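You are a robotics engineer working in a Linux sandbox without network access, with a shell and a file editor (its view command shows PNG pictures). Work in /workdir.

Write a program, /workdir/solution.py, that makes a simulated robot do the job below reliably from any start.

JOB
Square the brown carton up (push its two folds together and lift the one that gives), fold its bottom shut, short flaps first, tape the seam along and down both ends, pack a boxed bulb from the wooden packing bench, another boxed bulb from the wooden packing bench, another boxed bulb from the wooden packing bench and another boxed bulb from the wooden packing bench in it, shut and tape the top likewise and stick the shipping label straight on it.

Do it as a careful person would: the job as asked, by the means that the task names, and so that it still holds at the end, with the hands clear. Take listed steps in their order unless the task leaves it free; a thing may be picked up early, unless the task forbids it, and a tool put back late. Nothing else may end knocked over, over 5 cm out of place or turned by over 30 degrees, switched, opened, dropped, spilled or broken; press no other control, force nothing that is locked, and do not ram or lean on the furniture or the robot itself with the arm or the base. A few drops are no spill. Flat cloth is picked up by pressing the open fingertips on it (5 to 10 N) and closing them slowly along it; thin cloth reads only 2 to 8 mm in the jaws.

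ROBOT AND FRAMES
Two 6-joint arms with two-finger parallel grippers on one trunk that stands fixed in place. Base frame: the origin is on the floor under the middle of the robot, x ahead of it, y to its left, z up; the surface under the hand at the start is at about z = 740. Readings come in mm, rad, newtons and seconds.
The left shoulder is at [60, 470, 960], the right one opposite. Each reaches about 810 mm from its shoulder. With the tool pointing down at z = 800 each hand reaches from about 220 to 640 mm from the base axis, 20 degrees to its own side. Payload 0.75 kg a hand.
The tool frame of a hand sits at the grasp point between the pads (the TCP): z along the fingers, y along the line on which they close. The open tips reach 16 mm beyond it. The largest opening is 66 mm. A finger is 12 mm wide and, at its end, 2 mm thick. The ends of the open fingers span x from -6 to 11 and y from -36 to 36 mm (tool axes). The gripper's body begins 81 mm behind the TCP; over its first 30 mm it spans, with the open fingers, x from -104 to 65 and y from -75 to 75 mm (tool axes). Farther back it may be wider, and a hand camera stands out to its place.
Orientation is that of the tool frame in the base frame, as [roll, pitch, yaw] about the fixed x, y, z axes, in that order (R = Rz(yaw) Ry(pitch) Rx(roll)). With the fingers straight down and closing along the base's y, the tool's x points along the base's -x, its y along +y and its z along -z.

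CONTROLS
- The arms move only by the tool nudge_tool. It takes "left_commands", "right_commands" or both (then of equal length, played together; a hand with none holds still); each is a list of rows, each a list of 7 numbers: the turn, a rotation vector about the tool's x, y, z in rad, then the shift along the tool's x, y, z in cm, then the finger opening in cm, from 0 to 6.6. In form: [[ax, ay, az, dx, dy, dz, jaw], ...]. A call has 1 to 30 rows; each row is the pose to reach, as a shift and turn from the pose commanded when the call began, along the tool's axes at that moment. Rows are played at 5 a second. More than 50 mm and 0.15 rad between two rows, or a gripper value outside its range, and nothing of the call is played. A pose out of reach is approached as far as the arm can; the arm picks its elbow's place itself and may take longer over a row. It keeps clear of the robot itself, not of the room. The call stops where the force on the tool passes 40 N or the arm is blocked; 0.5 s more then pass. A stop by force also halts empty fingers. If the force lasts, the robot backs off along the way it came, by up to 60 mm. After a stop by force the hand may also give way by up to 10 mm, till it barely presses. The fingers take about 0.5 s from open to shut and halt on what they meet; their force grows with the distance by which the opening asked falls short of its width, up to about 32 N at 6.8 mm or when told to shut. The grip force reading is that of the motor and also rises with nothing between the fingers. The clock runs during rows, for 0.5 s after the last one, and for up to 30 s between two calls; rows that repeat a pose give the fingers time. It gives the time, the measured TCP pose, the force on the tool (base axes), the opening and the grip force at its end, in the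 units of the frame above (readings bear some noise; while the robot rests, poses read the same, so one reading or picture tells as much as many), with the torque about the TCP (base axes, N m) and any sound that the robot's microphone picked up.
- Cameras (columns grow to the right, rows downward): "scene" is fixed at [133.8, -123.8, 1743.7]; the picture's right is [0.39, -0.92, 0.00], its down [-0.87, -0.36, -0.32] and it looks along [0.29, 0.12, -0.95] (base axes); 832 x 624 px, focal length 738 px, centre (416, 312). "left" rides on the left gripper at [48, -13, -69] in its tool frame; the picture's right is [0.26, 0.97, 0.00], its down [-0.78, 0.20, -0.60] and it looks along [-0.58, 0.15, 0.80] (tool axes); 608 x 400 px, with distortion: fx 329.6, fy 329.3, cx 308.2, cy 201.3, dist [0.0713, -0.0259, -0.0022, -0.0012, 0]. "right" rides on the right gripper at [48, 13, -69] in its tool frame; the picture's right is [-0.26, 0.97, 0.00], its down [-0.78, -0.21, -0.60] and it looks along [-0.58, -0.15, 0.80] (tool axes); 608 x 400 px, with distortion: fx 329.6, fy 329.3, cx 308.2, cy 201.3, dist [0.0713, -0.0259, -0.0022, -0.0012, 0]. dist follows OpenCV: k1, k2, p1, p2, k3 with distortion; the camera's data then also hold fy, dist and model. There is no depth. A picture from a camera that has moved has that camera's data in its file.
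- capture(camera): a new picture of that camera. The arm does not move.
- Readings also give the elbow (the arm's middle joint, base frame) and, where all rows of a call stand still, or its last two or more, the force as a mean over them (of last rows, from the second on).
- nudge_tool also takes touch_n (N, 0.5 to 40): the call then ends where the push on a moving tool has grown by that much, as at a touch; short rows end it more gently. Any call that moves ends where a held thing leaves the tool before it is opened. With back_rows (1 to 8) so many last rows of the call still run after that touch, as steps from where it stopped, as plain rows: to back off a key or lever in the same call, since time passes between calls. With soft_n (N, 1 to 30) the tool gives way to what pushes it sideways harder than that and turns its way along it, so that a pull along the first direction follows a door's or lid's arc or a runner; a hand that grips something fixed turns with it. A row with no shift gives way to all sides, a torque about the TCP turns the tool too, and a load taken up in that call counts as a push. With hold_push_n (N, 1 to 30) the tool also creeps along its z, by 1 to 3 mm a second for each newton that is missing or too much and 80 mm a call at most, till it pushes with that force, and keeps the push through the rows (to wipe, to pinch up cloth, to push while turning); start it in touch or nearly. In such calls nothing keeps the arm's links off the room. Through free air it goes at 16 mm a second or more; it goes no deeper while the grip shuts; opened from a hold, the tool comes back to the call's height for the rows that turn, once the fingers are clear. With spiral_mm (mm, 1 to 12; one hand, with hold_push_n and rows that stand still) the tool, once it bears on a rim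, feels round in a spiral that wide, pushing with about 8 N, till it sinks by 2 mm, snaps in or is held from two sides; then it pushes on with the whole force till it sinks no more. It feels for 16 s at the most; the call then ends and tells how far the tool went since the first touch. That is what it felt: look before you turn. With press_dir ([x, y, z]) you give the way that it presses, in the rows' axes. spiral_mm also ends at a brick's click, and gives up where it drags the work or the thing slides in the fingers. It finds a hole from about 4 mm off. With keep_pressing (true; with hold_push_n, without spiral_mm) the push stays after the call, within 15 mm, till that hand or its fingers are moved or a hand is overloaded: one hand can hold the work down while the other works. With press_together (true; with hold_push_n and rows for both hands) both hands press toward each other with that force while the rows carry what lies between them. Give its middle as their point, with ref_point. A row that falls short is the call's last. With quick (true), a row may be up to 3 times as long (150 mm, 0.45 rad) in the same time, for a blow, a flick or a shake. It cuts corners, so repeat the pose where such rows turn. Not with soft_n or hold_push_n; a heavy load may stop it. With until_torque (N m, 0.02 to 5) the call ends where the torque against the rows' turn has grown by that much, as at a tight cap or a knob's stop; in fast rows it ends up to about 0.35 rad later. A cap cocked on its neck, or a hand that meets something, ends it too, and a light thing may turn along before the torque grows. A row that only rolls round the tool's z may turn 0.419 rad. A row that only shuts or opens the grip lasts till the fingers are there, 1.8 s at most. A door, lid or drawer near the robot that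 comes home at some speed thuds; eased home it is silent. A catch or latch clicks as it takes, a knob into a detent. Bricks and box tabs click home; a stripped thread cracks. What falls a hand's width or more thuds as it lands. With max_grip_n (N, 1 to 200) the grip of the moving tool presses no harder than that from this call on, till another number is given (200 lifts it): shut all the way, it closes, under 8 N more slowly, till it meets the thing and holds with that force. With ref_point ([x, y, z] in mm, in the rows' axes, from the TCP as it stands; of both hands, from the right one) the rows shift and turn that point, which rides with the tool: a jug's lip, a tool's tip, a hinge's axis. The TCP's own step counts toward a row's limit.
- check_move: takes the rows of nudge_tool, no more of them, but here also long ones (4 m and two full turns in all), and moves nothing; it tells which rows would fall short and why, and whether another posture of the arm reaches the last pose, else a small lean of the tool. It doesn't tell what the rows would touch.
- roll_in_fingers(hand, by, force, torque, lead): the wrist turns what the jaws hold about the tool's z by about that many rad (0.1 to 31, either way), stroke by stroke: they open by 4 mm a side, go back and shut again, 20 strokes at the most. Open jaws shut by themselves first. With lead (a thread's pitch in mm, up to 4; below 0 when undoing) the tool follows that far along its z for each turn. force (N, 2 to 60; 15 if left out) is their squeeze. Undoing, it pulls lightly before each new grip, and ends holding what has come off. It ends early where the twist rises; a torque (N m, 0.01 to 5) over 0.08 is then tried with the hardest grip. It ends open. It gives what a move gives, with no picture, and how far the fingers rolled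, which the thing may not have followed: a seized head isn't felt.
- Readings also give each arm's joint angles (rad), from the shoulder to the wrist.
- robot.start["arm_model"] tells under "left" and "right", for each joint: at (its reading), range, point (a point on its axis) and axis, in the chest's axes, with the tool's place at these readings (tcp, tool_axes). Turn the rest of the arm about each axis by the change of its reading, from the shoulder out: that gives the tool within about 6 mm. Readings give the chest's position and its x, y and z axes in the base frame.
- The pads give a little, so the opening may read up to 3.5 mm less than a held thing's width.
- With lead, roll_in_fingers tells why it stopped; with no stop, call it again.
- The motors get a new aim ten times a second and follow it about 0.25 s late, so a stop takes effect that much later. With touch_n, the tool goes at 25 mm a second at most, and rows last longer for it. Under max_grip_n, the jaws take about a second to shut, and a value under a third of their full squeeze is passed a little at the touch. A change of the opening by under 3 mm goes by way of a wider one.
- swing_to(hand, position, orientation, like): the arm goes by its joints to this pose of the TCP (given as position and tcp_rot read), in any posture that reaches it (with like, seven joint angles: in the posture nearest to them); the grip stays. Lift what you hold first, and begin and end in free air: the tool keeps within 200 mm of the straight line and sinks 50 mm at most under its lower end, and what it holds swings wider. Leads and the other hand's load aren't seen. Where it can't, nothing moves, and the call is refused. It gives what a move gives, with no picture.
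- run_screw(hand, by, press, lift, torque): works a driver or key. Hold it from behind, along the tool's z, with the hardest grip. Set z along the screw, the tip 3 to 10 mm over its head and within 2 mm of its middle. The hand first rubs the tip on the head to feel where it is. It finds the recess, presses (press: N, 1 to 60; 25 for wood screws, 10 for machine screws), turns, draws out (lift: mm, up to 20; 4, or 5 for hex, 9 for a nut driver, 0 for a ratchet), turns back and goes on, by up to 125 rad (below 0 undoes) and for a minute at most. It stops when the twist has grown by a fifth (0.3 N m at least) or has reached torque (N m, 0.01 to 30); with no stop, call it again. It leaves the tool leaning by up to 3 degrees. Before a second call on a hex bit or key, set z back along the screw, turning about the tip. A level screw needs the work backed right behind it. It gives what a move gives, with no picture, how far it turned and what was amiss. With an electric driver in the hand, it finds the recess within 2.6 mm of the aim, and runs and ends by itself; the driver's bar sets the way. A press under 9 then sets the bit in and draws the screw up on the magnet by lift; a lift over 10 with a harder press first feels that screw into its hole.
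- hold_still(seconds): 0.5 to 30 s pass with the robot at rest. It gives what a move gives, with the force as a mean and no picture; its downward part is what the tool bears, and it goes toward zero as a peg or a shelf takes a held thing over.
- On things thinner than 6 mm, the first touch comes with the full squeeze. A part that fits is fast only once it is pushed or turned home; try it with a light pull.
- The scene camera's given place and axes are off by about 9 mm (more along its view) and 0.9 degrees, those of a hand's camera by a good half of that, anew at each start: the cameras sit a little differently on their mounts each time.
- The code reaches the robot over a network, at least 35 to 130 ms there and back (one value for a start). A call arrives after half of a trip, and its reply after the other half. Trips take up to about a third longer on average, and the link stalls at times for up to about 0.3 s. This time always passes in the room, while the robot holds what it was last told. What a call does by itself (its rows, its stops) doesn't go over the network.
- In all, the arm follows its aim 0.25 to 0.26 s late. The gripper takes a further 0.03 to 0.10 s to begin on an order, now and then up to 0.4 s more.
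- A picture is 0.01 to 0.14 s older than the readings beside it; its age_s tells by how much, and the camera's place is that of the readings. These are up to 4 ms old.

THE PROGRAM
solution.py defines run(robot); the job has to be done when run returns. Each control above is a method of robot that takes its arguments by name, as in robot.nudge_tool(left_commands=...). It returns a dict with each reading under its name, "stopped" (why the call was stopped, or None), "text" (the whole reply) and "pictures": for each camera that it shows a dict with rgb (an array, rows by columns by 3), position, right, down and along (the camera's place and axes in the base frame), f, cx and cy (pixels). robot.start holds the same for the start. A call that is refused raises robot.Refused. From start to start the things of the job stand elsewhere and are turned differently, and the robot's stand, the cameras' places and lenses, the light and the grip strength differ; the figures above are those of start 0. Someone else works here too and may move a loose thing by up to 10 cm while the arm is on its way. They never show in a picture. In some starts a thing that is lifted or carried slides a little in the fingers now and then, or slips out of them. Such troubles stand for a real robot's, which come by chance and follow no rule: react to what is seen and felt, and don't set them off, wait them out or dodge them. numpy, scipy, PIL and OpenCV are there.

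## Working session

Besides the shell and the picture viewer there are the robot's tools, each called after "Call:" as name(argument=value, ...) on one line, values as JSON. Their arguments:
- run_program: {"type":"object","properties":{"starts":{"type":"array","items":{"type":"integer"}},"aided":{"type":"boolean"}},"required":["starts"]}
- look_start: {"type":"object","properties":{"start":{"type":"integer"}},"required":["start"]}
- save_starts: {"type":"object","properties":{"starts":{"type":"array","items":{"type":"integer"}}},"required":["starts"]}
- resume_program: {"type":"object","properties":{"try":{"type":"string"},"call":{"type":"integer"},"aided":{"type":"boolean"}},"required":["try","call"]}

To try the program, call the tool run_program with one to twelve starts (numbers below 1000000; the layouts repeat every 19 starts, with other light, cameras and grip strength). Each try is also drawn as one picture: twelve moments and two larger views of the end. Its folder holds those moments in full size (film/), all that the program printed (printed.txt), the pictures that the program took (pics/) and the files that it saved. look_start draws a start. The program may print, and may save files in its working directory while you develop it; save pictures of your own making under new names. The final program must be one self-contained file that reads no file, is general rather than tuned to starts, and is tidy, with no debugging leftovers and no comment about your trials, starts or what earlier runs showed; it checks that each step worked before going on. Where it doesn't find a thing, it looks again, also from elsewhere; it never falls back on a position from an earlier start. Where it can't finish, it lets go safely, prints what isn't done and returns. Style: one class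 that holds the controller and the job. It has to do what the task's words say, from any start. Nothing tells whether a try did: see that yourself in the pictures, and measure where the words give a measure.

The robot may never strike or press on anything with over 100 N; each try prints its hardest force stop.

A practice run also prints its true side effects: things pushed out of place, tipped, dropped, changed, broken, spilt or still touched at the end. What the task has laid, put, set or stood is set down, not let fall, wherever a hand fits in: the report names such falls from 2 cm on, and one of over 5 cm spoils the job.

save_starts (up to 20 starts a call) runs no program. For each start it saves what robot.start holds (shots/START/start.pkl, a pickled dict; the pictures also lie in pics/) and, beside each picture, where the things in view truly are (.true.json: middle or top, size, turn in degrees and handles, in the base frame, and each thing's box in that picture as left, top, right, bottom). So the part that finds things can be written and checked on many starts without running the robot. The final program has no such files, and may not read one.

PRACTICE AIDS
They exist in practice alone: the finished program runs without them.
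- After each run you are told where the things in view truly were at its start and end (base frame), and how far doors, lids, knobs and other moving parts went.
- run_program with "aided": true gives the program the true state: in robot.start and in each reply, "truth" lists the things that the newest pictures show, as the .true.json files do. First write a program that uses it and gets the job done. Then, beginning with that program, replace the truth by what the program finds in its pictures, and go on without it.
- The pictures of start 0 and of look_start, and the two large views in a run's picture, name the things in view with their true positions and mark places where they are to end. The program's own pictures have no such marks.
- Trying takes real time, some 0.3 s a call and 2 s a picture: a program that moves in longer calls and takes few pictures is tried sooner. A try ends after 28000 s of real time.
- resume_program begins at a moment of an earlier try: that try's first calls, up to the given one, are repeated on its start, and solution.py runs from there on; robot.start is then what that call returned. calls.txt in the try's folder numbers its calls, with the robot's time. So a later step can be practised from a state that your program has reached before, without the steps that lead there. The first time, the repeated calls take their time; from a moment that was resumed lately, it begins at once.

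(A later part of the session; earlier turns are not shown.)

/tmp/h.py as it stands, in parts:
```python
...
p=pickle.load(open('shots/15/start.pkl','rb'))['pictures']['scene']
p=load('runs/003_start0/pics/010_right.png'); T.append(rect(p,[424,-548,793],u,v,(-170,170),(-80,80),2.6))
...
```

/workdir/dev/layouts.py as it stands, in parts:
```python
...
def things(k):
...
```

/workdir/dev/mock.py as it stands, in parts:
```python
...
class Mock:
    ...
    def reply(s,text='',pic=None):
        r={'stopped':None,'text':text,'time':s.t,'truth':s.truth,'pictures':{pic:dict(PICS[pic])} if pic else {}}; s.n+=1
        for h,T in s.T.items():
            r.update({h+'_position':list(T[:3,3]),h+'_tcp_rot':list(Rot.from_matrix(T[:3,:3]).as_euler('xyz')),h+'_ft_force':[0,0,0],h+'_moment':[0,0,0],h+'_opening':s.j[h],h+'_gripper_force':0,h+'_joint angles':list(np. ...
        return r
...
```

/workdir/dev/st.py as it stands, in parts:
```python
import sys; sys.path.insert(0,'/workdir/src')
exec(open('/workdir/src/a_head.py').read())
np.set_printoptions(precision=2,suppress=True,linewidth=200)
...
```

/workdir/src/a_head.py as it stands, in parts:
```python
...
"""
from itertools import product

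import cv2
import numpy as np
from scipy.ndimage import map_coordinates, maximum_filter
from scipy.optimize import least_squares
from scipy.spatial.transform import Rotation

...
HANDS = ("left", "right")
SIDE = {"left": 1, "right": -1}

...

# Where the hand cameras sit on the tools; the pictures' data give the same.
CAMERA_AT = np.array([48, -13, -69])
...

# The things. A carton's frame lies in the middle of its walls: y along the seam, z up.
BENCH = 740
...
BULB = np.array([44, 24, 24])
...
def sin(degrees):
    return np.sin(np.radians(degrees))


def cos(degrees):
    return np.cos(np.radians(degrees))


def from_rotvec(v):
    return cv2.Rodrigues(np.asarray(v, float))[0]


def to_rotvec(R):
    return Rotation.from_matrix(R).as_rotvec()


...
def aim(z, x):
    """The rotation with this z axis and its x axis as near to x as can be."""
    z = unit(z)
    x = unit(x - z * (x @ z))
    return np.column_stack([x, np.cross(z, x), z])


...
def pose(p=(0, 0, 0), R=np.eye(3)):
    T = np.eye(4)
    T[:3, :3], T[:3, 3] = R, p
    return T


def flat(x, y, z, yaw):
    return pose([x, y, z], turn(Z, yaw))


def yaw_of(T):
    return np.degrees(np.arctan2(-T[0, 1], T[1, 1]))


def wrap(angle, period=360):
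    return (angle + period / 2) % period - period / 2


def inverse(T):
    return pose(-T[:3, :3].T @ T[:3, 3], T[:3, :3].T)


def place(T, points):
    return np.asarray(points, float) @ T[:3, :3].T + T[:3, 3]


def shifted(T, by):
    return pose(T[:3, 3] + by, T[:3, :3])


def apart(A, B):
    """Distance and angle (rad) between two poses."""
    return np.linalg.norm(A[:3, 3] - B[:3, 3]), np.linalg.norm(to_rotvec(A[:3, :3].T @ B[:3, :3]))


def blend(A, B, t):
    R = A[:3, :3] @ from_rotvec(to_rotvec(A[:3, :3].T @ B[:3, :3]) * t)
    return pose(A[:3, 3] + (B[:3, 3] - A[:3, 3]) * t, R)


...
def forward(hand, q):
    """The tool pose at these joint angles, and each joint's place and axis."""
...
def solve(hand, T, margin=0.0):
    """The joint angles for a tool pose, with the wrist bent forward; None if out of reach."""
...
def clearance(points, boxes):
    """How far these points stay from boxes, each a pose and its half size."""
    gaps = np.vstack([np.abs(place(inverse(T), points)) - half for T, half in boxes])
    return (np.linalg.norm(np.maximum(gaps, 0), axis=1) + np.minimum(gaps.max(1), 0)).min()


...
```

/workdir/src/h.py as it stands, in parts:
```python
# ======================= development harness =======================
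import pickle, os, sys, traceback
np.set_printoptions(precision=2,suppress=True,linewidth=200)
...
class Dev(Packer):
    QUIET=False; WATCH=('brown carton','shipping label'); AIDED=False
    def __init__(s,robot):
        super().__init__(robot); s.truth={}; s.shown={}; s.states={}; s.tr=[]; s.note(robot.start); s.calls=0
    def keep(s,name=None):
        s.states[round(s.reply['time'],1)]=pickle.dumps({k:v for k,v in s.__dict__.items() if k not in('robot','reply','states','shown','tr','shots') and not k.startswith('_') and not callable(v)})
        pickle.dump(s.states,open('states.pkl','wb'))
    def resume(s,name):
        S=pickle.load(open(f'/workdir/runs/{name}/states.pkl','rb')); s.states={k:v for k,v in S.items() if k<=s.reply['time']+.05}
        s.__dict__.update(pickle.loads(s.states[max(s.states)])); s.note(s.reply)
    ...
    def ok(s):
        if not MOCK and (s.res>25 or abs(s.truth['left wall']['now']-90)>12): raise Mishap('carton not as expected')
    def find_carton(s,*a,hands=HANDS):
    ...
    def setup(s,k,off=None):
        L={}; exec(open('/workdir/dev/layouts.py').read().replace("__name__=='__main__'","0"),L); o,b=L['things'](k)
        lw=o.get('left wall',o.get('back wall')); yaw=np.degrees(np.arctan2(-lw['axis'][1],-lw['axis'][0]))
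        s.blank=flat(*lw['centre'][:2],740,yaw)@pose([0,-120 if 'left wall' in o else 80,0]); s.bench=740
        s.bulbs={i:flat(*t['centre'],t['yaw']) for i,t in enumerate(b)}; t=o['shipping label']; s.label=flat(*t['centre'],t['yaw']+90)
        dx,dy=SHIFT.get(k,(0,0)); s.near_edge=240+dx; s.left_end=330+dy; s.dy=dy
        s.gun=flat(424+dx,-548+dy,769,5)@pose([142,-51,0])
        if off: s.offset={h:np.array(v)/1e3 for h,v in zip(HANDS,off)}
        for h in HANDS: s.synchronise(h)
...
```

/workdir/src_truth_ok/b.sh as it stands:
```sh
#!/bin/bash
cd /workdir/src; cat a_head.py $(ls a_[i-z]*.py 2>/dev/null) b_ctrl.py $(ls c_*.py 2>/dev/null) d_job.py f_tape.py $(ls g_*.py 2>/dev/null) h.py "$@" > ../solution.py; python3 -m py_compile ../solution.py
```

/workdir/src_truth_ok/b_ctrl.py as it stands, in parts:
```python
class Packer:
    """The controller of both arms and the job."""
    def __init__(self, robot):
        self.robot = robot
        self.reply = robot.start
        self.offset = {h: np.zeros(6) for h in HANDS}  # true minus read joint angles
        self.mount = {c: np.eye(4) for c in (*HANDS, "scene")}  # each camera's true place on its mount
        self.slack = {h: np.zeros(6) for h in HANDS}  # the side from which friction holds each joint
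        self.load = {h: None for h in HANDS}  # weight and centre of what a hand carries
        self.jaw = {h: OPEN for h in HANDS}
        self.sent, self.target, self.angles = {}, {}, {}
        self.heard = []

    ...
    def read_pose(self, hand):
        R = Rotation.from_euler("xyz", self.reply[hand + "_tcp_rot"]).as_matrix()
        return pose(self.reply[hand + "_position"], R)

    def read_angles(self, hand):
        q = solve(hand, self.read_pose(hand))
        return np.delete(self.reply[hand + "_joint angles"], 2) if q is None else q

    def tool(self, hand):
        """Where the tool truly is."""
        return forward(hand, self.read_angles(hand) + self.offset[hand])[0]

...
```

View /tmp/m.png

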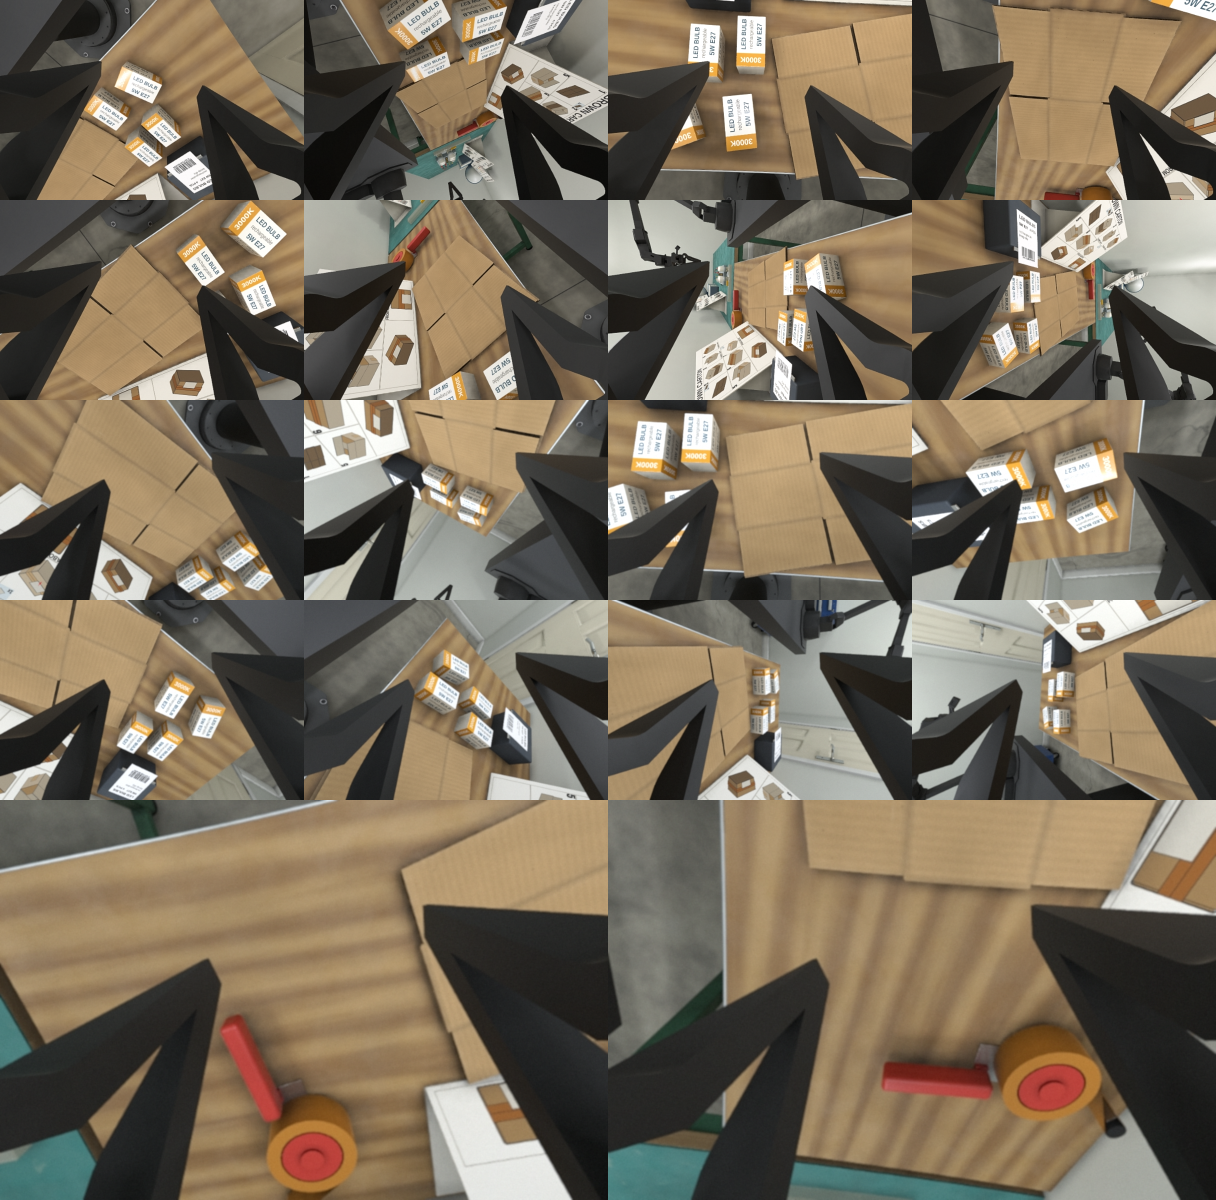

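```bash
cd /workdir/src; cat > a_shapes.py <<'E'
# ---------------------------------------------------------------------- what the things look like
# A shape is a list of parallelograms, whose sides show as edges and which hide what lies behind
# them, and a list of spots, each a point and the colour that it has.

def sheet(x0, x1, y0, y1, z=0):
    return np.array([[x0, y0, z], [x1, y0, z], [x1, y1, z], [x0, y1, z]], float)


def lines(*points):
    return [np.array([a, b, b, a], float) for a, b in zip(points, points[1:])]


def circle(x, y, z, radius):
    return lines(*[[x + radius * cos(a), y + radius * sin(a), z] for a in range(0, 361, 20)])


def block(half, middle=(0, 0, 0)):
    return [np.roll(sheet(-1, 1, -1, 1, side), axis, 1) * half + middle for axis in range(3) for side in (-1, 1)]


def spots(colour, xs, ys, z):
    return [(x, y, z, colour) for x in xs for y in ys]


def bench_shape():
    return lines([0, -800, 0], [0, 0, 0], [400, 0, 0]), spots(BROWN, (10, 20), range(-300, 0, 29), 0)


def blank_shape():
    half = (lines([0, 202, 7], [55, 202, 7]) + lines([57, 197, 7], [132, 197, 7])
            + lines([135, 195, 3], [135, 44, 3]) + lines([132, 44, 10], [57, 44, 10])
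            + lines([57, 36, 11], [136, 36, 11], [136, -196, 10], [57, -196, 10]) + lines([55, -202, 8], [0, -202, 8]))
    return half + [quad * [-1, 1, 1] for quad in half], spots(BROWN, (-125, -60, 60, 125), range(-185, 186, 74), 10)


def bulb_shape():
    around = spots(BROWN, (-52, 52), (-16, 0, 16), -24) + spots(BROWN, range(-36, 37, 24), (-31, 31), -24)
    return block(BULB), around + spots(WHITE, range(-18, 19, 9), range(-20, 21, 10), 24)


def label_shape():
    feeder = spots(DARK, range(-25, 66, 15), (-48, 48), -2) + spots(DARK, (67,), (-30, -10, 10, 30), -2)
    return [sheet(-57, 57, -38, 38)], feeder + spots(WHITE, range(-50, 51, 20), (-33, -11, 11, 33), 0)


def gun_shape():
    roll = circle(-101, 60.5, 24, 53) + circle(-101, 60.5, 26, 35)
    red = spots(RED, (-121, -101, -81), (40, 60, 80), 26) + spots(RED, range(-285, -170, 12), (34,), 15)
    return roll + block([64, 11, 14], [-231, 34, 0]), red


def thing(shape, T, spread=FLAT, more=()):
    """A shape at about this pose. spread tells how far off that may be, and its further measures."""
    return SimpleNamespace(shape=shape, guess=T, more=np.array(more, float), spread=np.array(spread, float),
                           change=np.zeros(len(spread)))


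def pose_of(thing, change=None):
    change = thing.change if change is None else change
    return pose(thing.guess[:3, 3] + change[:3], from_rotvec(change[3:6]) @ thing.guess[:3, :3])


def outline(thing, change=None):
    """A thing's parallelograms and spots in the base frame."""
    change = thing.change if change is None else change
    quads, colours = thing.shape(*thing.more + change[6:])
    T, colours = pose_of(thing, change), np.reshape(colours, (-1, 4))
    return place(T, quads), np.c_[place(T, colours[:, :3]), colours[:, 3]]


def edge_samples(quads, spacing):
    """Points along all sides, each as the numbers of two corners and its share of the way between."""
    corners = quads.reshape(-1, 3)
    first = np.arange(len(corners))
    second = first - first % 4 + (first + 1) % 4
    once = np.unique(np.round(corners[first] + corners[second], 1), axis=0, return_index=True)[1]
    counts = np.round(np.linalg.norm(corners[first] - corners[second], axis=1)[once] / spacing + 0.3).astype(int)
    shares = np.concatenate([(np.arange(count) + 0.5) / max(count, 1) for count in counts])
    return np.repeat(first[once], counts), np.repeat(second[once], counts), shares[:, None]


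def unhidden(points, eye, quads):
    """Which points have none of the parallelograms between themselves and the eye."""
    sides = quads[:, [1, 3]] - quads[:, :1]
    normals = np.cross(sides[:, 0], sides[:, 1])
    solid = np.linalg.norm(normals, axis=1) > 1
    sides, origins, normals = sides[solid], quads[solid, 0], normals[solid]
    normals /= np.linalg.norm(normals, axis=1)[:, None]
    height, eye_height = ((points[:, None] - origins) * normals).sum(2), ((eye - origins) * normals).sum(1)
    share = height / (height - eye_height + 1e-9)
    hits = points[:, None] + share[..., None] * (eye - points)[:, None] - origins
    inside = (np.abs(np.einsum("pqi,qij->pqj", hits, np.linalg.pinv(sides)) - 0.5) < 0.5).all(2)
    return ~(inside & (height * np.sign(eye_height) < -1.5)).any(1)


# ---------------------------------------------------------------------- pictures

def develop(picture):
    """Work out where a picture has edges of each direction, and each colour."""
    tone = cv2.GaussianBlur(picture.rgb.astype(np.float32), (0, 0), 0.9)
    across, down = (cv2.Sobel(tone, cv2.CV_32F, k, 1 - k) / 8 / (tone + 30) for k in (1, 0))
    layers = []
    for angle in np.arange(DIRECTIONS) * 180 / DIRECTIONS:
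        c, s = np.float32(cos(angle)), np.float32(sin(angle))
        edge = np.linalg.norm(across * c + down * s, axis=2) - 1.5 * np.linalg.norm(down * c - across * s, axis=2)
        edge = cv2.dilate(np.clip(edge / CLEAR_EDGE, 0, 1) * picture.free, np.ones((3, 3)))
        layers.append(cv2.GaussianBlur(edge, (0, 0), 1.2) - cv2.blur(edge, (21, 21)))
    red, green, blue = np.moveaxis(tone + 1, 2, 0)
    light = np.percentile(red[picture.free], 75)
    colours = ((blue > 0.66 * red) & (red > 0.75 * light),
               (blue < 0.66 * red) & (green > 0.6 * red) & (red > 40),
               (green < 0.5 * red) & (blue > 0.6 * green) & (red > 60),
               (red < 0.55 * light) & (blue > 0.9 * red))
    layers += [cv2.blur(colour.astype(np.float32), (3, 3)) - 0.5 for colour in colours]
    picture.tone, picture.layers = tone, (np.array(layers) * picture.free * 100).astype(np.int8)
    return picture


def pixels(picture, points):
    """Where points, given in the camera's frame, appear in the picture."""
    return points[..., :2] / np.maximum(points[..., 2:], 1) * picture.focus + picture.centre


def read(picture, image, at, *layer):
    """The image's values at these pixels. Its rim stands for all that lies outside."""
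    column, row = (np.clip(at[..., k] + 0.5, 0, picture.free.shape[1 - k] - 1).astype(int) for k in (0, 1))
    return image[(*layer, row, column)]


def in_view(picture, quads, blinds, spacing):
    """The points along the edges, whether the picture can show them, and the way across each edge."""
    first, second, share = edge_samples(quads, spacing)
    corners = quads.reshape(-1, 3)
    points = corners[first] * (1 - share) + corners[second] * share
    seen = place(inverse(picture.pose), [points, points + 0.01 * (corners[second] - corners[first])])
    along = np.diff(pixels(picture, seen), axis=0)[0] + 1e-9
    across = along[:, ::-1] * [1, -1] / np.linalg.norm(along, axis=1)[:, None]
    shown = unhidden(points, picture.pose[:3, 3], blinds) & (seen[0, :, 2] > 40)
    return (first[shown], second[shown], share[shown]), points[shown], across[shown]


def agreement(picture, outlines, moves):
    """How well the picture shows the outlines after each of these moves, and of how many points."""
    quads, colours = (np.vstack(part) for part in zip(*outlines))
    _, points, across = in_view(picture, quads, quads, 12)
    colours = colours[unhidden(colours[:, :3], picture.pose[:3, 3], quads)]
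    direction = np.round(np.arctan2(across[:, 1], across[:, 0]) / np.pi * DIRECTIONS) % DIRECTIONS
    layer = np.r_[direction, colours[:, 3]].astype(int)
    points = np.vstack([np.r_[points, colours[:, :3]].T, np.ones(len(layer))]).astype(np.float32)
    seen = (inverse(picture.pose) @ moves)[:, :3].astype(np.float32) @ points
    return read(picture, picture.layers, pixels(picture, seen.transpose(0, 2, 1)), layer).sum(1) / 100


def nearest_edges(picture, at, across, width):
    """For each pixel, how far across the likeliest edge lies, and how clear it is (0 to 1)."""
    steps = np.arange(-width - 2, width + 3)
    strip = steps[:, None, None] * across[:, None, None] + [[-2], [0], [2]] * (across[:, ::-1] * [1, -1])[:, None, None]
    grid = (at[:, None, None] + strip).reshape(len(at), -1, 2).astype(np.float32)
    profile = cv2.remap(picture.tone, grid, None, cv2.INTER_LINEAR).reshape(len(at), -1, 3, 3).mean(2)
    slope = np.linalg.norm((profile[:, 2:] - profile[:, :-2]) / (profile.mean(1, keepdims=True) + 30), axis=2) / 2
    before, here, after = slope[:, :-2], slope[:, 1:-1], slope[:, 2:]
    clear = np.clip(here / CLEAR_EDGE - 0.2, 0, 1) * (here >= before) * (here > after)
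    clear *= read(picture, picture.free, grid[:, 7:-6:3])
    best = np.arange(len(at)), np.argmax(clear * here ** 0.3 * np.exp(-(steps[2:-2] / width) ** 2), axis=1)
    peak = steps[2:-2] + np.clip((after - before) / (2 * (2 * here - before - after) + 1e-9), -0.5, 0.5)
    return peak[best], clear[best]


E
cat > c_see.py <<'E'
    # ------------------------------------------------------------------ seeing

    def picture_from(self, camera, data):
        focus, centre = np.float32([data["f"], data.get("fy", data["f"])]), np.float32([data["cx"], data["cy"]]) - 0.5
        lens = np.array([[focus[0], 0, centre[0]], [0, focus[1], centre[1]], [0, 0, 1]])
        rgb = cv2.undistort(np.asarray(data["rgb"], np.uint8), lens, np.array(data.get("dist", np.zeros(5)), float))
        picture = SimpleNamespace(camera=camera, rgb=rgb, focus=focus, centre=centre,
                                  given=pose(data["position"], aim(data["along"], np.array(data["right"]))))
        if camera in HANDS:
            self.on_tool.setdefault(camera, inverse(self.read_pose(camera)) @ picture.given)
            angles = solve(camera, picture.given @ inverse(self.on_tool[camera]))
            picture.angles = self.read_angles(camera) if angles is None else angles
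        picture.pose = self.camera_pose(picture, self.error[camera])
        picture.free = np.pad(np.ones(np.subtract(rgb.shape[:2], 8), bool), 4) & ~self.fingers.get(camera, np.False_)
        return picture

    def capture(self, camera):
        return self.picture_from(camera, self.robot.capture(camera=camera)["pictures"][camera])

    def look(self, *cameras):
        return [develop(self.capture(camera)) for camera in cameras]

    def camera_pose(self, picture, error):
        """Where a picture was taken from, given the errors of the arm's joints and of the mount."""
        mount = pose(error[6:9], from_rotvec(error[9:]))
        if picture.camera not in HANDS:
            return picture.given @ mount
        return forward(picture.camera, picture.angles + error[:6])[0] @ self.on_tool[picture.camera] @ mount

    def search(self, item, pictures, reach, turns, step=4):
        """Try a thing at every shift and turn; return the best places with their scores, best first."""
        shifts = np.array(list(product(*[np.arange(-far, far + 1, step) for far in reach], [0])))
        moves = np.tile(np.eye(4), (len(shifts), 1, 1))
        moves[:, :3, 3] = shifts
        turned = [item.change + np.radians(angle) * np.eye(len(item.change))[5] for angle in turns]
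        scores = np.array([sum(agreement(picture, [outline(item, change)], moves) for picture in pictures)
                           for change in turned])
        peaks = np.argsort(-scores.max(0))[:1000]
        return [(scores[:, k].max(), shifted(pose_of(item, turned[scores[:, k].argmax()]), shifts[k])) for k in peaks]

    def align(self, picture, things):
        """Turn the pose of a picture till it shows the things where they are."""
        outlines = [outline(item) for item in things]
        for tilt, roll in ((np.arange(-7.2, 7.3, 0.6), np.arange(-6, 6.1, 1.5)), (np.arange(-1, 1.1, 0.25),) * 2):
            turns = np.tile(np.eye(4), (len(tilt) ** 2 * len(roll), 1, 1))
            turns[:, :3, :3] = Rotation.from_rotvec(list(product(tilt, tilt, roll)), degrees=True).as_matrix()
            best = np.argmax(agreement(picture, outlines, picture.pose @ turns @ inverse(picture.pose)))
            picture.pose = picture.pose @ inverse(turns[best])

    def adjust(self, things, pictures, widths=(8, 6, 4, 3, 2, 2), calibrate=False):
        """Move the things and the pictures' poses till the edges fit, and with calibrate the errors too.

        Each thing is told how many of its points the pictures can show, and what share of them fits.
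        """
        states = [item.change for item in things] + [self.error[camera] for camera in CAMERAS]
        spreads = [item.spread for item in things] + [ERROR_SPREAD[camera] * calibrate for camera in CAMERAS]
        spread = np.concatenate(spreads + [POSE_SLACK] * len(pictures))
        starts = np.cumsum([0] + [len(state) for state in states] + [6] * len(pictures))
        columns = [slice(a, b) for a, b in zip(starts, starts[1:])]
        for width in widths:
            shapes = [outline(item)[0] for item in things]
            slopes = [np.array([outline(item, item.change + 1e-4 * step)[0] - quads for step in np.eye(len(item.change))])
                      .reshape(len(item.change), -1, 3) / 1e-4 for item, quads in zip(things, shapes)]
            prior = np.concatenate(states) / np.maximum(np.concatenate(spreads), 1e-9) * (np.concatenate(spreads) > 0)
            rows, misses = [np.eye(len(prior), len(spread))], [-prior]
            tally = np.zeros((len(things), 2))
            for picture, own in zip(pictures, columns[len(states):]):
                for k, quads in enumerate(shapes):
                    (first, second, share), points, across = in_view(picture, quads, np.vstack(shapes), 8)
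                    seen = place(inverse(picture.pose), points)
                    free = read(picture, picture.free, pixels(picture, seen))
                    if not free.any():
                        continue
                    miss, clear = nearest_edges(picture, pixels(picture, seen), across, width)
                    tally[k] += free.sum(), (free & (clear > 0.1) & (np.abs(miss) < 1.6)).sum()
                    pull = np.c_[across * picture.focus, -(across * picture.focus * seen[:, :2]).sum(1) / seen[:, 2]]
                    pull /= seen[:, 2:]
                    motion = slopes[k][:, first] * (1 - share) + slopes[k][:, second] * share
                    row = np.zeros((len(points), len(spread)))
                    row[:, columns[k]] = (motion * (pull @ picture.pose[:3, :3].T)).sum(2).T
                    row[:, own] = -np.c_[pull, np.cross(seen, pull)]
                    weight = free * np.sqrt(clear / (1 + (miss / max(width / 3, 1)) ** 2)) / EDGE_NOISE
                    rows.append(row * spread * weight[:, None])
                    misses.append(miss * weight)
                error = self.error[picture.camera]
                gaps = np.array([gap_between(picture.pose, self.camera_pose(picture, error + step))
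                                 for step in np.r_[np.zeros((1, 12)), 1e-4 * np.eye(12)]])
                row = np.zeros((6, len(spread)))
                row[:, own] = np.eye(6)
                row[:, columns[len(things) + CAMERAS.index(picture.camera)]] = (gaps[0] - gaps[1:]).T / 1e-4
                weight = 1 / POSE_SLACK / np.sqrt(1 + calibrate * ((gaps[0] / POSE_SLACK) ** 2).sum() / 25)
                rows.append(row * spread * weight[:, None])
                misses.append(gaps[0] * weight)
            rows = np.vstack(rows)
            step = np.linalg.solve(rows.T @ rows, rows.T @ np.concatenate(misses)) * spread
            for state, own in zip(states, columns):
                state += step[own]
            for picture, own in zip(pictures, columns[len(states):]):
                picture.pose = picture.pose @ pose(step[own][:3], from_rotvec(step[own][3:]))
        for item, (count, hits) in zip(things, tally):
            item.count, item.fit = count, hits / max(count, 1)

E
python3 - <<'E'
a=open('a_head.py').read()
a=a.replace("from itertools import product\n","from itertools import product\nfrom types import SimpleNamespace\n").replace("from scipy.ndimage import map_coordinates, maximum_filter\nfrom scipy.optimize import least_squares\n","")
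a=a.replace('''SIDE = {''','''CAMERAS = (*HANDS, "scene")
SIDE = {''')
a=a.replace('''# The things.''','''# Joint angles from which each hand's camera surveys the bench.
SURVEY = np.array([[0.65, 0.04, 1.67, -0.03, 1.64, -0.39], [0.56, -0.39, 2.42, 0.28, 0.53, -1.62],
                   [1.2, 0.39, 1.55, -0.88, 1.05, -1.8], [1.0, 0.78, 0.78, 0.0, 1.55, -0.59],
                   [1.07, 0.65, 0.73, 0.08, 1.92, 0.25], [0.67, 0.07, 2.22, 1.67, 0.94, -0.08],
                   [-0.14, 0.39, 1.84, 0.82, 1.88, -0.92], [-0.2, -0.06, 2.27, 1.49, 1.03, 2.05]])

# How far off things may be (mm and rad): six joints and a mount, one picture, a thing on the bench.
ERROR_SPREAD = {hand: np.array([0.02, 0.008, 0.008, 0.06, 0.008, 0.02, 3, 3, 7, 0.007, 0.007, 0.007]) for hand in HANDS}
ERROR_SPREAD["scene"] = np.array([0, 0, 0, 0, 0, 0, 6, 6, 14, 0.012, 0.012, 0.012])
POSE_SLACK = np.array([0.7, 0.7, 0.7, 0.003, 0.003, 0.003])
FLAT = (40, 40, 0, 0, 0, 0.3)
EDGE_NOISE = 2.5  # pixels
CLEAR_EDGE = 0.04  # change of brightness for each pixel
DIRECTIONS = 12
WHITE, BROWN, RED, DARK = range(DIRECTIONS, DIRECTIONS + 4)

# The things.''')
a=a.replace('''def blend(''','''def gap_between(A, B):
    """The shift and turn, in A's axes, that take A to B."""
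    D = inverse(A) @ B
    return np.r_[D[:3, 3], to_rotvec(D[:3, :3])]


def blend(''')
open('a_head.py','w').write(a)
b=open('b_ctrl.py').read()
b=b.replace('''        self.offset = {h: np.zeros(6) for h in HANDS}  # true minus read joint angles
        self.mount = {c: np.eye(4) for c in (*HANDS, "scene")}  # each camera's true place on its mount
''','''        self.error = {c: np.zeros(12) for c in CAMERAS}  # true minus read: six joints, then the mount
        self.on_tool = {}  # where the readings put each hand's camera
        self.fingers = {}  # the pixels that a hand's open fingers cover
''').replace("self.offset[hand]","self.error[hand][:6]")
open('b_ctrl.py','w').write(b)
h=open('h.py').read()
h=h.replace("import pickle, os","from scipy.optimize import least_squares\nimport pickle, os")
open('h.py','w').write(h)
E
cat > /workdir/dev/v.py <<'E'
import sys,pickle,glob,json,time,os
S='/workdir/src/'
exec(compile(''.join(open(f).read() for f in [S+'a_head.py']+sorted(glob.glob(S+'a_[i-z]*.py'))+[S+'b_ctrl.py']+sorted(glob.glob(S+'c_*.py'))+[S+'d_job.py',S+'f_tape.py']+sorted(glob.glob(S+'g_*.py'))),'src','exec'))
np.set_printoptions(precision=1,suppress=True,linewidth=200)
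L={}; exec(open('/workdir/dev/layouts.py').read().replace("__name__=='__main__'","0"),L)
def truth(k):
    o,b=L['things'](k%19); lw=o.get('left wall',o.get('back wall')); yaw=np.degrees(np.arctan2(-lw['axis'][1],-lw['axis'][0])); t=o['shipping label']
    return flat(*lw['centre'][:2],740,yaw)@pose([0,-120 if 'left wall' in o else 80,0]),[flat(*t['centre'],t['yaw']) for t in b],flat(*t['centre'],t['yaw']+90)
def xyy(T): return np.r_[T[:2,3],yaw_of(T)]
def draw(p,things,scale=1,crop=None):
    im=cv2.resize(p.rgb[...,::-1],None,fx=scale,fy=scale,interpolation=cv2.INTER_CUBIC if scale>1 else cv2.INTER_AREA); Q=np.vstack([outline(t)[0] for t in things])
    _,P,ac=in_view(p,Q,Q,6); uv=pixels(p,place(inverse(p.pose),P)); miss,cl=nearest_edges(p,uv,ac,2); fr=read(p,p.free,uv)
    for u,m,c,f in zip(uv,miss,cl,fr):
        if f: cv2.circle(im,tuple(int(v) for v in ((u+.5)*scale-.5)*16),int(12*max(scale,1)**.5),(0,255,0) if c>.1 and abs(m)<1.6 else (255,0,255),-1,cv2.LINE_AA,4)
    return im if crop is None else im[int(crop[1]*scale):int(crop[3]*scale),int(crop[0]*scale):int(crop[2]*scale)]
def mont(ims,cols):
    h=max(i.shape[0] for i in ims); w=max(i.shape[1] for i in ims); W=np.zeros((h*((len(ims)+cols-1)//cols),w*cols,3),'u1')
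    for j,i in enumerate(ims): W[(j//cols)*h:(j//cols)*h+i.shape[0],(j%cols)*w:(j%cols)*w+i.shape[1]]=i
    cv2.imwrite('/tmp/m.png',W)
def load(k):
    rec=pickle.load(open(f'/workdir/runs/071_start{k}/rec.pkl','rb')); s=Packer(SimpleNamespace(start=rec[0][1]))
    first=[s.picture_from(c,s.reply['pictures'][c]) for c in CAMERAS]; P=[]
    for c,r,last in rec[1:]: s.reply=last; P.append(s.picture_from(c,r['pictures'][c]))
    return s,first,P,rec
E
cat > /tmp/v1.py <<'E'
exec(open('/workdir/dev/v.py').read())
ims=[]
for k in (1,6,9,11,14,16,17):
    s,first,P,rec=load(k); t0=time.time(); B,U,Lb=truth(k)
    sc=[p for p in first+P if p.camera=='scene']; scene=sc[0]; scene.rgb=np.max([p.rgb for p in sc],0); develop(scene)
    r=s.search(thing(blank_shape,flat(410,-230,740,0)),[scene],(120,180),np.arange(-30,31,1.5)); blank=thing(blank_shape,r[0][1]); print(k,'blank',r[0][0],xyy(r[0][1])-xyy(B),next(x[0] for x in r+[(0,pose())] if apart(x[1],r[0][1])[0]>15))
    r=s.search(thing(bench_shape,flat(265,360,740,0)),[scene],(80,160),[-2,-1,0,1,2]); bench=thing(bench_shape,r[0][1]); print('  bench',r[0][0],xyy(r[0][1]),next(x[0] for x in r+[(0,pose())] if apart(x[1],r[0][1])[0]>25))
    r=s.search(thing(label_shape,flat(620,150,815,0)),[scene],(140,200),range(-40,41,5)); label=thing(label_shape,r[0][1]); print('  label',r[0][0],xyy(r[0][1])-xyy(Lb),next(x[0] for x in r+[(0,pose())] if apart(x[1],r[0][1])[0]>25))
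    r=s.search(thing(bulb_shape,flat(420,130,764,0)),[scene],(200,260),range(0,180,8)); bulbs=[]
    for sco,T in r:
        if all(apart(T,b.guess)[0]>55 for b in bulbs) and len(bulbs)<6: bulbs.append(thing(bulb_shape,T)); u=min(U,key=lambda u:apart(u,T)[0]); print('  bulb',round(sco,1),wrap(xyy(T)-xyy(u),np.array([1e4,1e4,180])),end='')
    print(round(time.time()-t0,1),'s'); ims.append(draw(scene,[blank,bench,label]+bulbs[:4],.6))
mont(ims,3)
E
python3 /tmp/v1.py
```

```text
1 blank 64.24 [-4.8 -6.1 -0.8] 36.94
  bench 49.59 [261. 344.  -1.] 40.96
  label 31.34 [ 7. -3. -2.] 18.8
  bulb 32.4 [ 4. -5. -5.]  bulb 30.5 [ 4.  1. -2.]  bulb 29.7 [ 2. -2. -1.]  bulb 29.0 [ 3. -1. -5.]  bulb 20.4 [116. -69.  75.]  bulb 20.0 [170. 282.  -1.]1.7 s
6 blank 57.4 [-15.3 -11.7  -0.3] 32.84
  bench 39.19 [245. 320.  -1.] 31.67
  label 28.75 [-19. -23.   0.] 15.41
  bulb 33.8 [-17. -16.   2.]  bulb 33.7 [-15. -14.  -4.]  bulb 27.9 [-21. -18.   4.]  bulb 26.7 [-16. -18.  -4.]  bulb 25.2 [ 48. 214.  -4.]  bulb 24.2 [  8. 154.  80.]1.7 s
9 blank 57.11 [ 3.9  1.3 -0.1] 31.82
  bench 50.67 [257. 388.  -0.] 33.3
  label 31.97 [-1.  1. -1.] 15.06
  bulb 35.7 [ 1. -1. -1.]  bulb 35.6 [ 0.  0. -2.]  bulb 32.9 [ 1. -2.  1.]  bulb 29.9 [ 1.  1. -1.]  bulb 23.6 [104.  52.  86.]  bulb 21.7 [124. -92.  86.]1.7 s
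11 blank 67.82 [-12.6   5.2   0.2] 37.83
  bench 46.39 [237. 452.  -0.] 32.09
  label 32.71 [-17.  10.  -2.] 19.11
  bulb 33.2 [-15.  10.   0.]  bulb 31.8 [-16.  11.   1.]  bulb 30.2 [-18.   9.   3.]  bulb 28.6 [-14.   9.  -2.]  bulb 25.5 [ 114. -207.  -62.]  bulb 21.7 [114. -59. -58.]1.6 s
14 blank 60.29 [-10.    4.   -1.5] 37.55
  bench 44.99 [257. 452.  -1.] 44.17
  label 30.69 [-1.  1.  0.] 14.87
  bulb 32.1 [1. 7. 0.]  bulb 30.9 [-1.  6. -3.]  bulb 30.9 [-1.  4. -5.]  bulb 29.1 [-4.  3. -6.]  bulb 24.3 [  76. -221.  -70.]  bulb 22.4 [ 60. -85.  42.]1.7 s
16 blank 52.67 [ -3.5 -26.8   0.7] 34.97
  bench 40.44 [245. 292.   1.] 27.53
  label 29.67 [-15. -29.   2.] 13.55
  bulb 31.7 [-13. -36.   4.]  bulb 31.2 [-10. -36.   2.]  bulb 29.1 [-12. -31.   1.]  bulb 28.2 [-11. -36.   6.]  bulb 24.5 [59. 96. -4.]  bulb 22.8 [107. -84. -80.]2.0 s
17 blank 59.93 [0.1 7.5 0.2] 35.49
  bench 47.95 [261. 412.  -1.] 28.23
  label 31.15 [ 9. 13.  0.] 17.01
  bulb 30.5 [ 3. 13.  0.]  bulb 29.2 [ 3. 10. -2.]  bulb 26.4 [ 1. 12.  2.]  bulb 21.8 [91. 25. 55.]  bulb 21.0 [139. -30. -10.]  bulb 20.1 [ 3. 13.  3.]2.0 s
```

View /tmp/m.png

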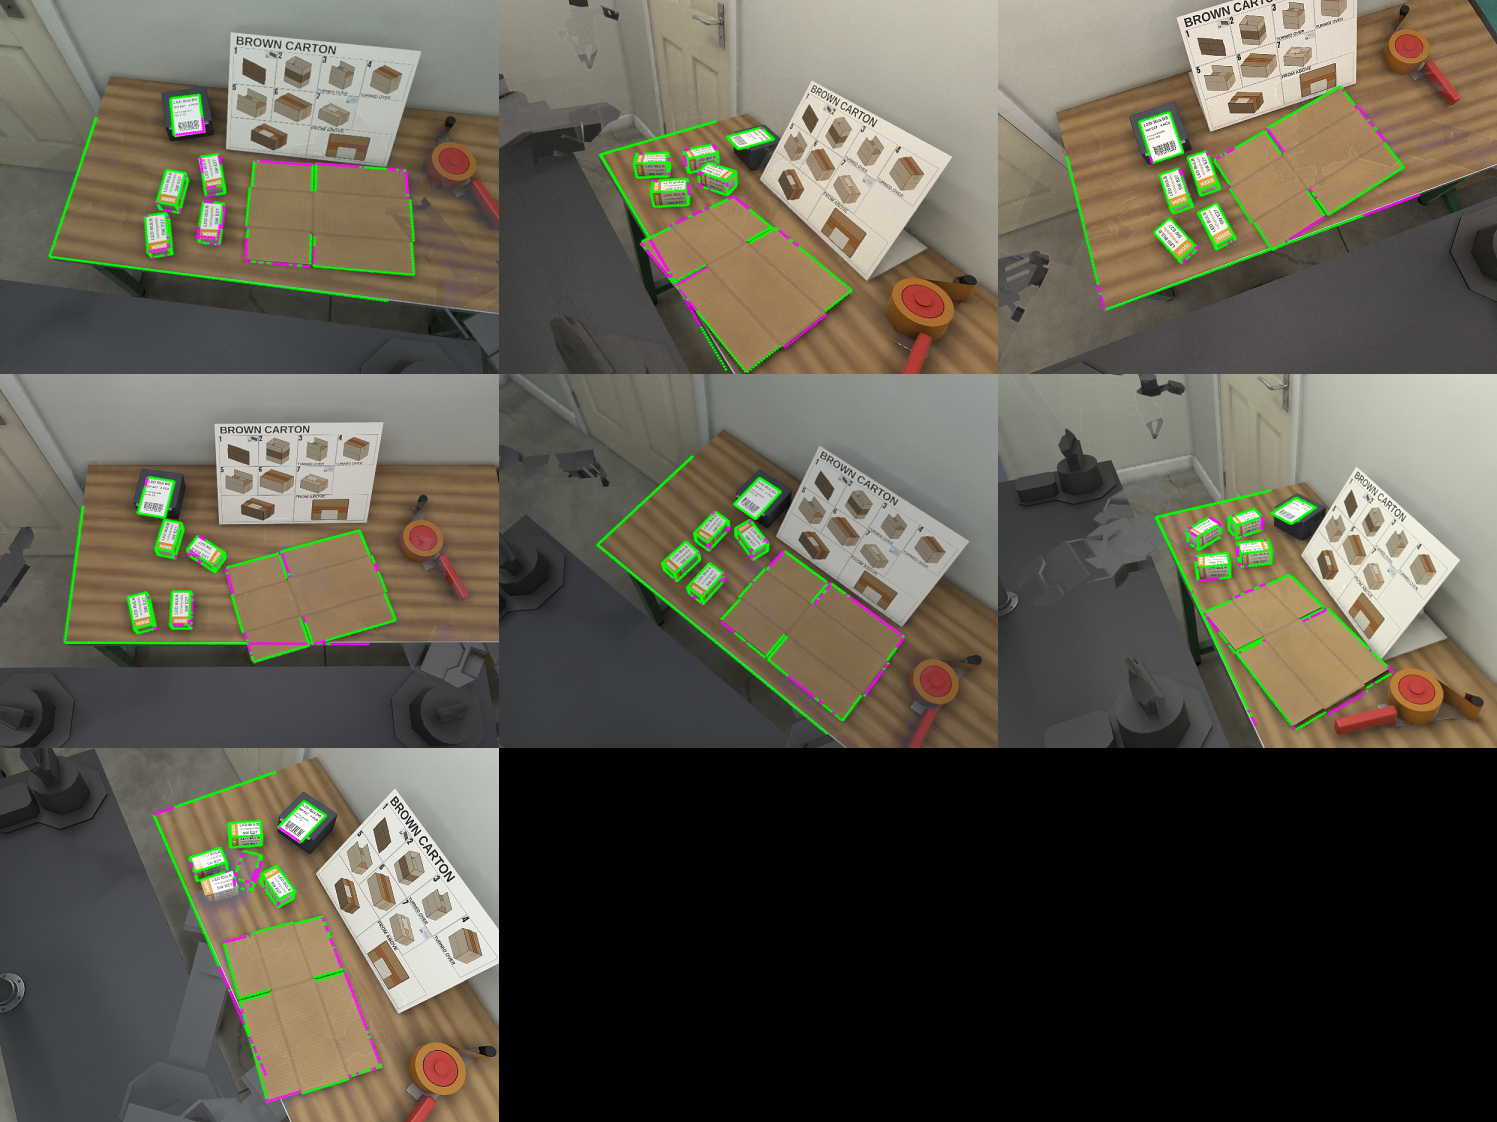

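```bash
cd /workdir/src; cat >> c_see.py <<'E'
    def find_bulbs(self, pictures):
        """The four places beside the blank that look most like a boxed bulb."""
        bulbs = []
        for score, T in self.search(thing(bulb_shape, flat(430, 130, BENCH + BULB[2], 0)), pictures, (200, 260), range(0, 180, 8)):
            if len(bulbs) < 4 and all(clearance(place(T, 30 * X * [[-1], [0], [1]]), [(bulb.guess, BULB)]) > 16 for bulb in bulbs):
                bulbs.append(thing(bulb_shape, T))
        return bulbs

    def find_things(self, pictures):
        """Look over the whole bench for its corner, the blank, the label and the bulbs."""
        found = []
        for shape, middle, reach, turns in ((bench_shape, (265, 380, BENCH), (80, 160), range(-3, 4)),
                                            (blank_shape, (410, -230, BENCH), (120, 200), np.arange(-36, 37, 1.5)),
                                            (label_shape, (620, 150, BENCH + FEEDER), (140, 200), range(-45, 46, 5))):
            found.append(thing(shape, self.search(thing(shape, pose(middle)), pictures, reach, turns)[0][1]))
        return found + self.find_bulbs(pictures)

    def calibrate(self, scene, close):
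        """Fit the arms' and the cameras' errors to the survey's pictures; return the things in them."""
        for hand in HANDS:
            brightest = np.max([picture.rgb.max(2) for picture in close if picture.camera == hand], axis=0)
            self.fingers[hand] = cv2.dilate((brightest < 110).astype(np.uint8), np.ones((9, 9))) > 0
        for picture in scene + close:
            picture.free &= ~self.fingers.get(picture.camera, np.False_)
            develop(picture)
        things = self.find_things(scene)
        self.adjust(things, scene, (4, 3, 2))
        for picture in close:
            self.align(picture, things)
        self.adjust(things, scene + close, (6, 6, 6, 6, 5, 4, 3, 3), calibrate=True)
        for picture in scene + close:
            picture.pose = self.camera_pose(picture, self.error[picture.camera])
        things[3:] = self.find_bulbs(scene[:1] + close[::2])
        self.adjust(things, scene + close, (6, 4, 4, 3, 3, 2, 2, 2), calibrate=True)
        return things

E
sed -i 's/^LABEL = /FEEDER = 75\nLABEL = /' a_head.py
cat > /tmp/v2.py <<'E'
exec(open('/workdir/dev/v.py').read())
for k in [int(a) for a in sys.argv[1:]] or (1,6,9,11,14,16,17):
    s,first,P,rec=load(k); t0=time.time(); B,U,Lb=truth(k)
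    scene=[p for p in first+P if p.camera=='scene'][:3]; close=[p for p in P if p.camera!='scene'][:16]
    th=s.calibrate(scene,close); w=np.array([1e4,1e4,180])
    print(k,round(time.time()-t0),'s bench',xyy(pose_of(th[0])),'blank',xyy(pose_of(th[1]))-xyy(B),'label',xyy(pose_of(th[2]))-xyy(Lb),'bulbs',*[wrap(xyy(pose_of(b))-xyy(min(U,key=lambda u:apart(u,pose_of(b))[0])),w) for b in th[3:]],'fit',np.array([t.fit*100 for t in th]).round())
    print('   ',*[(s.error[c]*([1e3]*6+[1]*3+[1e3]*3)).round().astype(int) for c in CAMERAS])
    G=np.array([gap_between(p.pose,s.camera_pose(p,s.error[p.camera])) for p in close]); print('    gaps mrad',(np.linalg.norm(G[:,3:],axis=1)*1e3).round().astype(int),'mm',np.linalg.norm(G[:,:3],axis=1).max().round(1))
    pickle.dump((s.error,s.fingers,[(t.shape.__name__,pose_of(t)) for t in th],[p.pose for p in scene+close]),open(f'/tmp/cal{k}.pkl','wb'))
mont([draw(p,th,.66) for p in close[:16:2]+close[1:2]],3)
E
python3 /tmp/v2.py
```

```text
1 15 s bench [249.1 342.7   0.3] blank [-2.4  1.8 -0.2] label [-4.7  3.5  0.7] bulbs [-4.1  3.3  0.2] [-4.1  2.4 -0. ] [-4.4  2.6  0.5] [-4.3  1.9  0.1] fit [98. 84. 99. 95. 91. 93. 96.]
    [ 16   2  -7 -48  31 -23   0   3   1   7  -6  -1] [ 26   4  -5 -57   8  55  -3  -2   5   2  -3   7] [  0   0   0   0   0   0   1  -3   7  -5  -8 -17]
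    gaps mrad [2 4 5 2 3 1 5 5 2 2 3 3 1 2 2 1] mm 1.0
6 15 s bench [252.7 343.1  -1. ] blank [-9.3 -0.2 -0.3] label [-7.9 -2.6 -0.8] bulbs [-6.7 -0.2 -0.8] [-7.9 -0.7 -0.1] [-6.4 -0.6 -0.6] [-6.4 -1.   0.1] fit [74. 84. 95. 92. 91. 91. 94.]
    [-4 -3  7 22 21 26  4  2  2  0  0 -5] [ 2 -8  4 -2 36 18  0 -3 -1  1  3  5] [ 0  0  0  0  0  0 -1  6 10 16  2 -2]
    gaps mrad [1 1 1 3 2 3 1 1 3 2 3 1 3 2 2 2] mm 0.9
9 16 s bench [257.4 390.9   0.1] blank [ 3.9  1.5 -0. ] label [ 2.   1.2 -0.2] bulbs [3.1 2.  0. ] [3.2 2.2 0.1] [ 3.   2.  -0.1] [3.2 1.6 0.2] fit [ 96.  84. 100.  96.  97.  96.  98.]
    [-27   2  -1  60  -3  12   2  -1 -15   0  -1  -4] [  1   0   1  19 -34 -43  -2   3  -7   5   1  -5] [  0   0   0   0   0   0   2  -4 -10  -2  -2   3]
    gaps mrad [3 2 3 3 3 2 3 3 3 1 5 3 2 2 2 2] mm 0.8
11 16 s bench [254.3 440.9  -0.1] blank [-1.6  0.9  0.1] label [-1.4 -0.7 -0.5] bulbs [-1.6 -0.1  0.1] [-1.4 -0.4 -0.3] [-1.   0.5  0.2] [-0.6 -0.   0.3] fit [ 81.  87. 100.  92.  96.  94.  94.]
    [-9 -1  0 29  6 28 -1  1 -6  1 -2 -5] [  2   3  -2 -11  11  17  -2   2   5  -2   5   7] [ 0  0  0  0  0  0  0 -5 15  5  5 10]
    gaps mrad [1 1 2 1 2 1 4 3 1 1 3 1 2 2 2 2] mm 0.7
14 16 s bench [260.2 441.   -0.4] blank [ 1.8 -0.4 -0.7] label [ 2.5 -2.4 -0.5] bulbs [ 2.5 -1.4 -0.3] [ 3.3  0.2 -0.2] [ 4. -1. -0.] [ 4.1 -0.  -0.2] fit [ 98.  84. 100.  91.  95.  95.  93.]
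    [  9   4  -4 -13 -26 -55   5   1  -5  10  -2   5] [-21   1   5  43 -15  60   1  -4   3   0 -12   0] [  0   0   0   0   0   0   7  -4   1  -1   1 -10]
    gaps mrad [2 2 2 3 2 2 5 4 1 1 2 3 2 1 4 3] mm 0.6
16 16 s bench [251.4 341.5   0.6] blank [4.1 3.8 0.7] label [-2.8  5.5  0.8] bulbs [-0.6  3.3  0.8] [-0.2  2.3  1.1] [-2.3  4.1  1.2] [-2.3  2.4  1.9] fit [92. 77. 86. 75. 74. 79. 75.]
    [ 20   4   3 -68  -8  36  -6  -4  -8   4   1  -2] [ 15   5  -2 -16 -23  -9   4   3  -2  -2  -4  -6] [  0   0   0   0   0   0  13  -9  10  10 -12  13]
    gaps mrad [2 2 3 2 2 5 4 3 1 1 2 2 1 2 1 1] mm 1.0
17 16 s bench [257.4 392.1  -0.2] blank [ 0.9  0.6 -0.2] label [ 2.  -0.1 -0.1] bulbs [ 1.5  0.1 -0.7] [ 2.2  1.  -0.2] [ 2.   0.5 -0.6] [ 1.7  0.6 -0. ] fit [ 86.  84. 100.  94.  95.  96.  90.]
    [ -6   1   0  24 -14 -54   1   4   0   1   6  13] [ 19   7 -11 -52   1 -54   4  -1   6  -2  11  -1] [ 0  0  0  0  0  0  8  1  9 -6 -4  1]
    gaps mrad [1 1 3 2 2 3 2 2 4 2 4 2 1 0 3 4] mm 0.7
```

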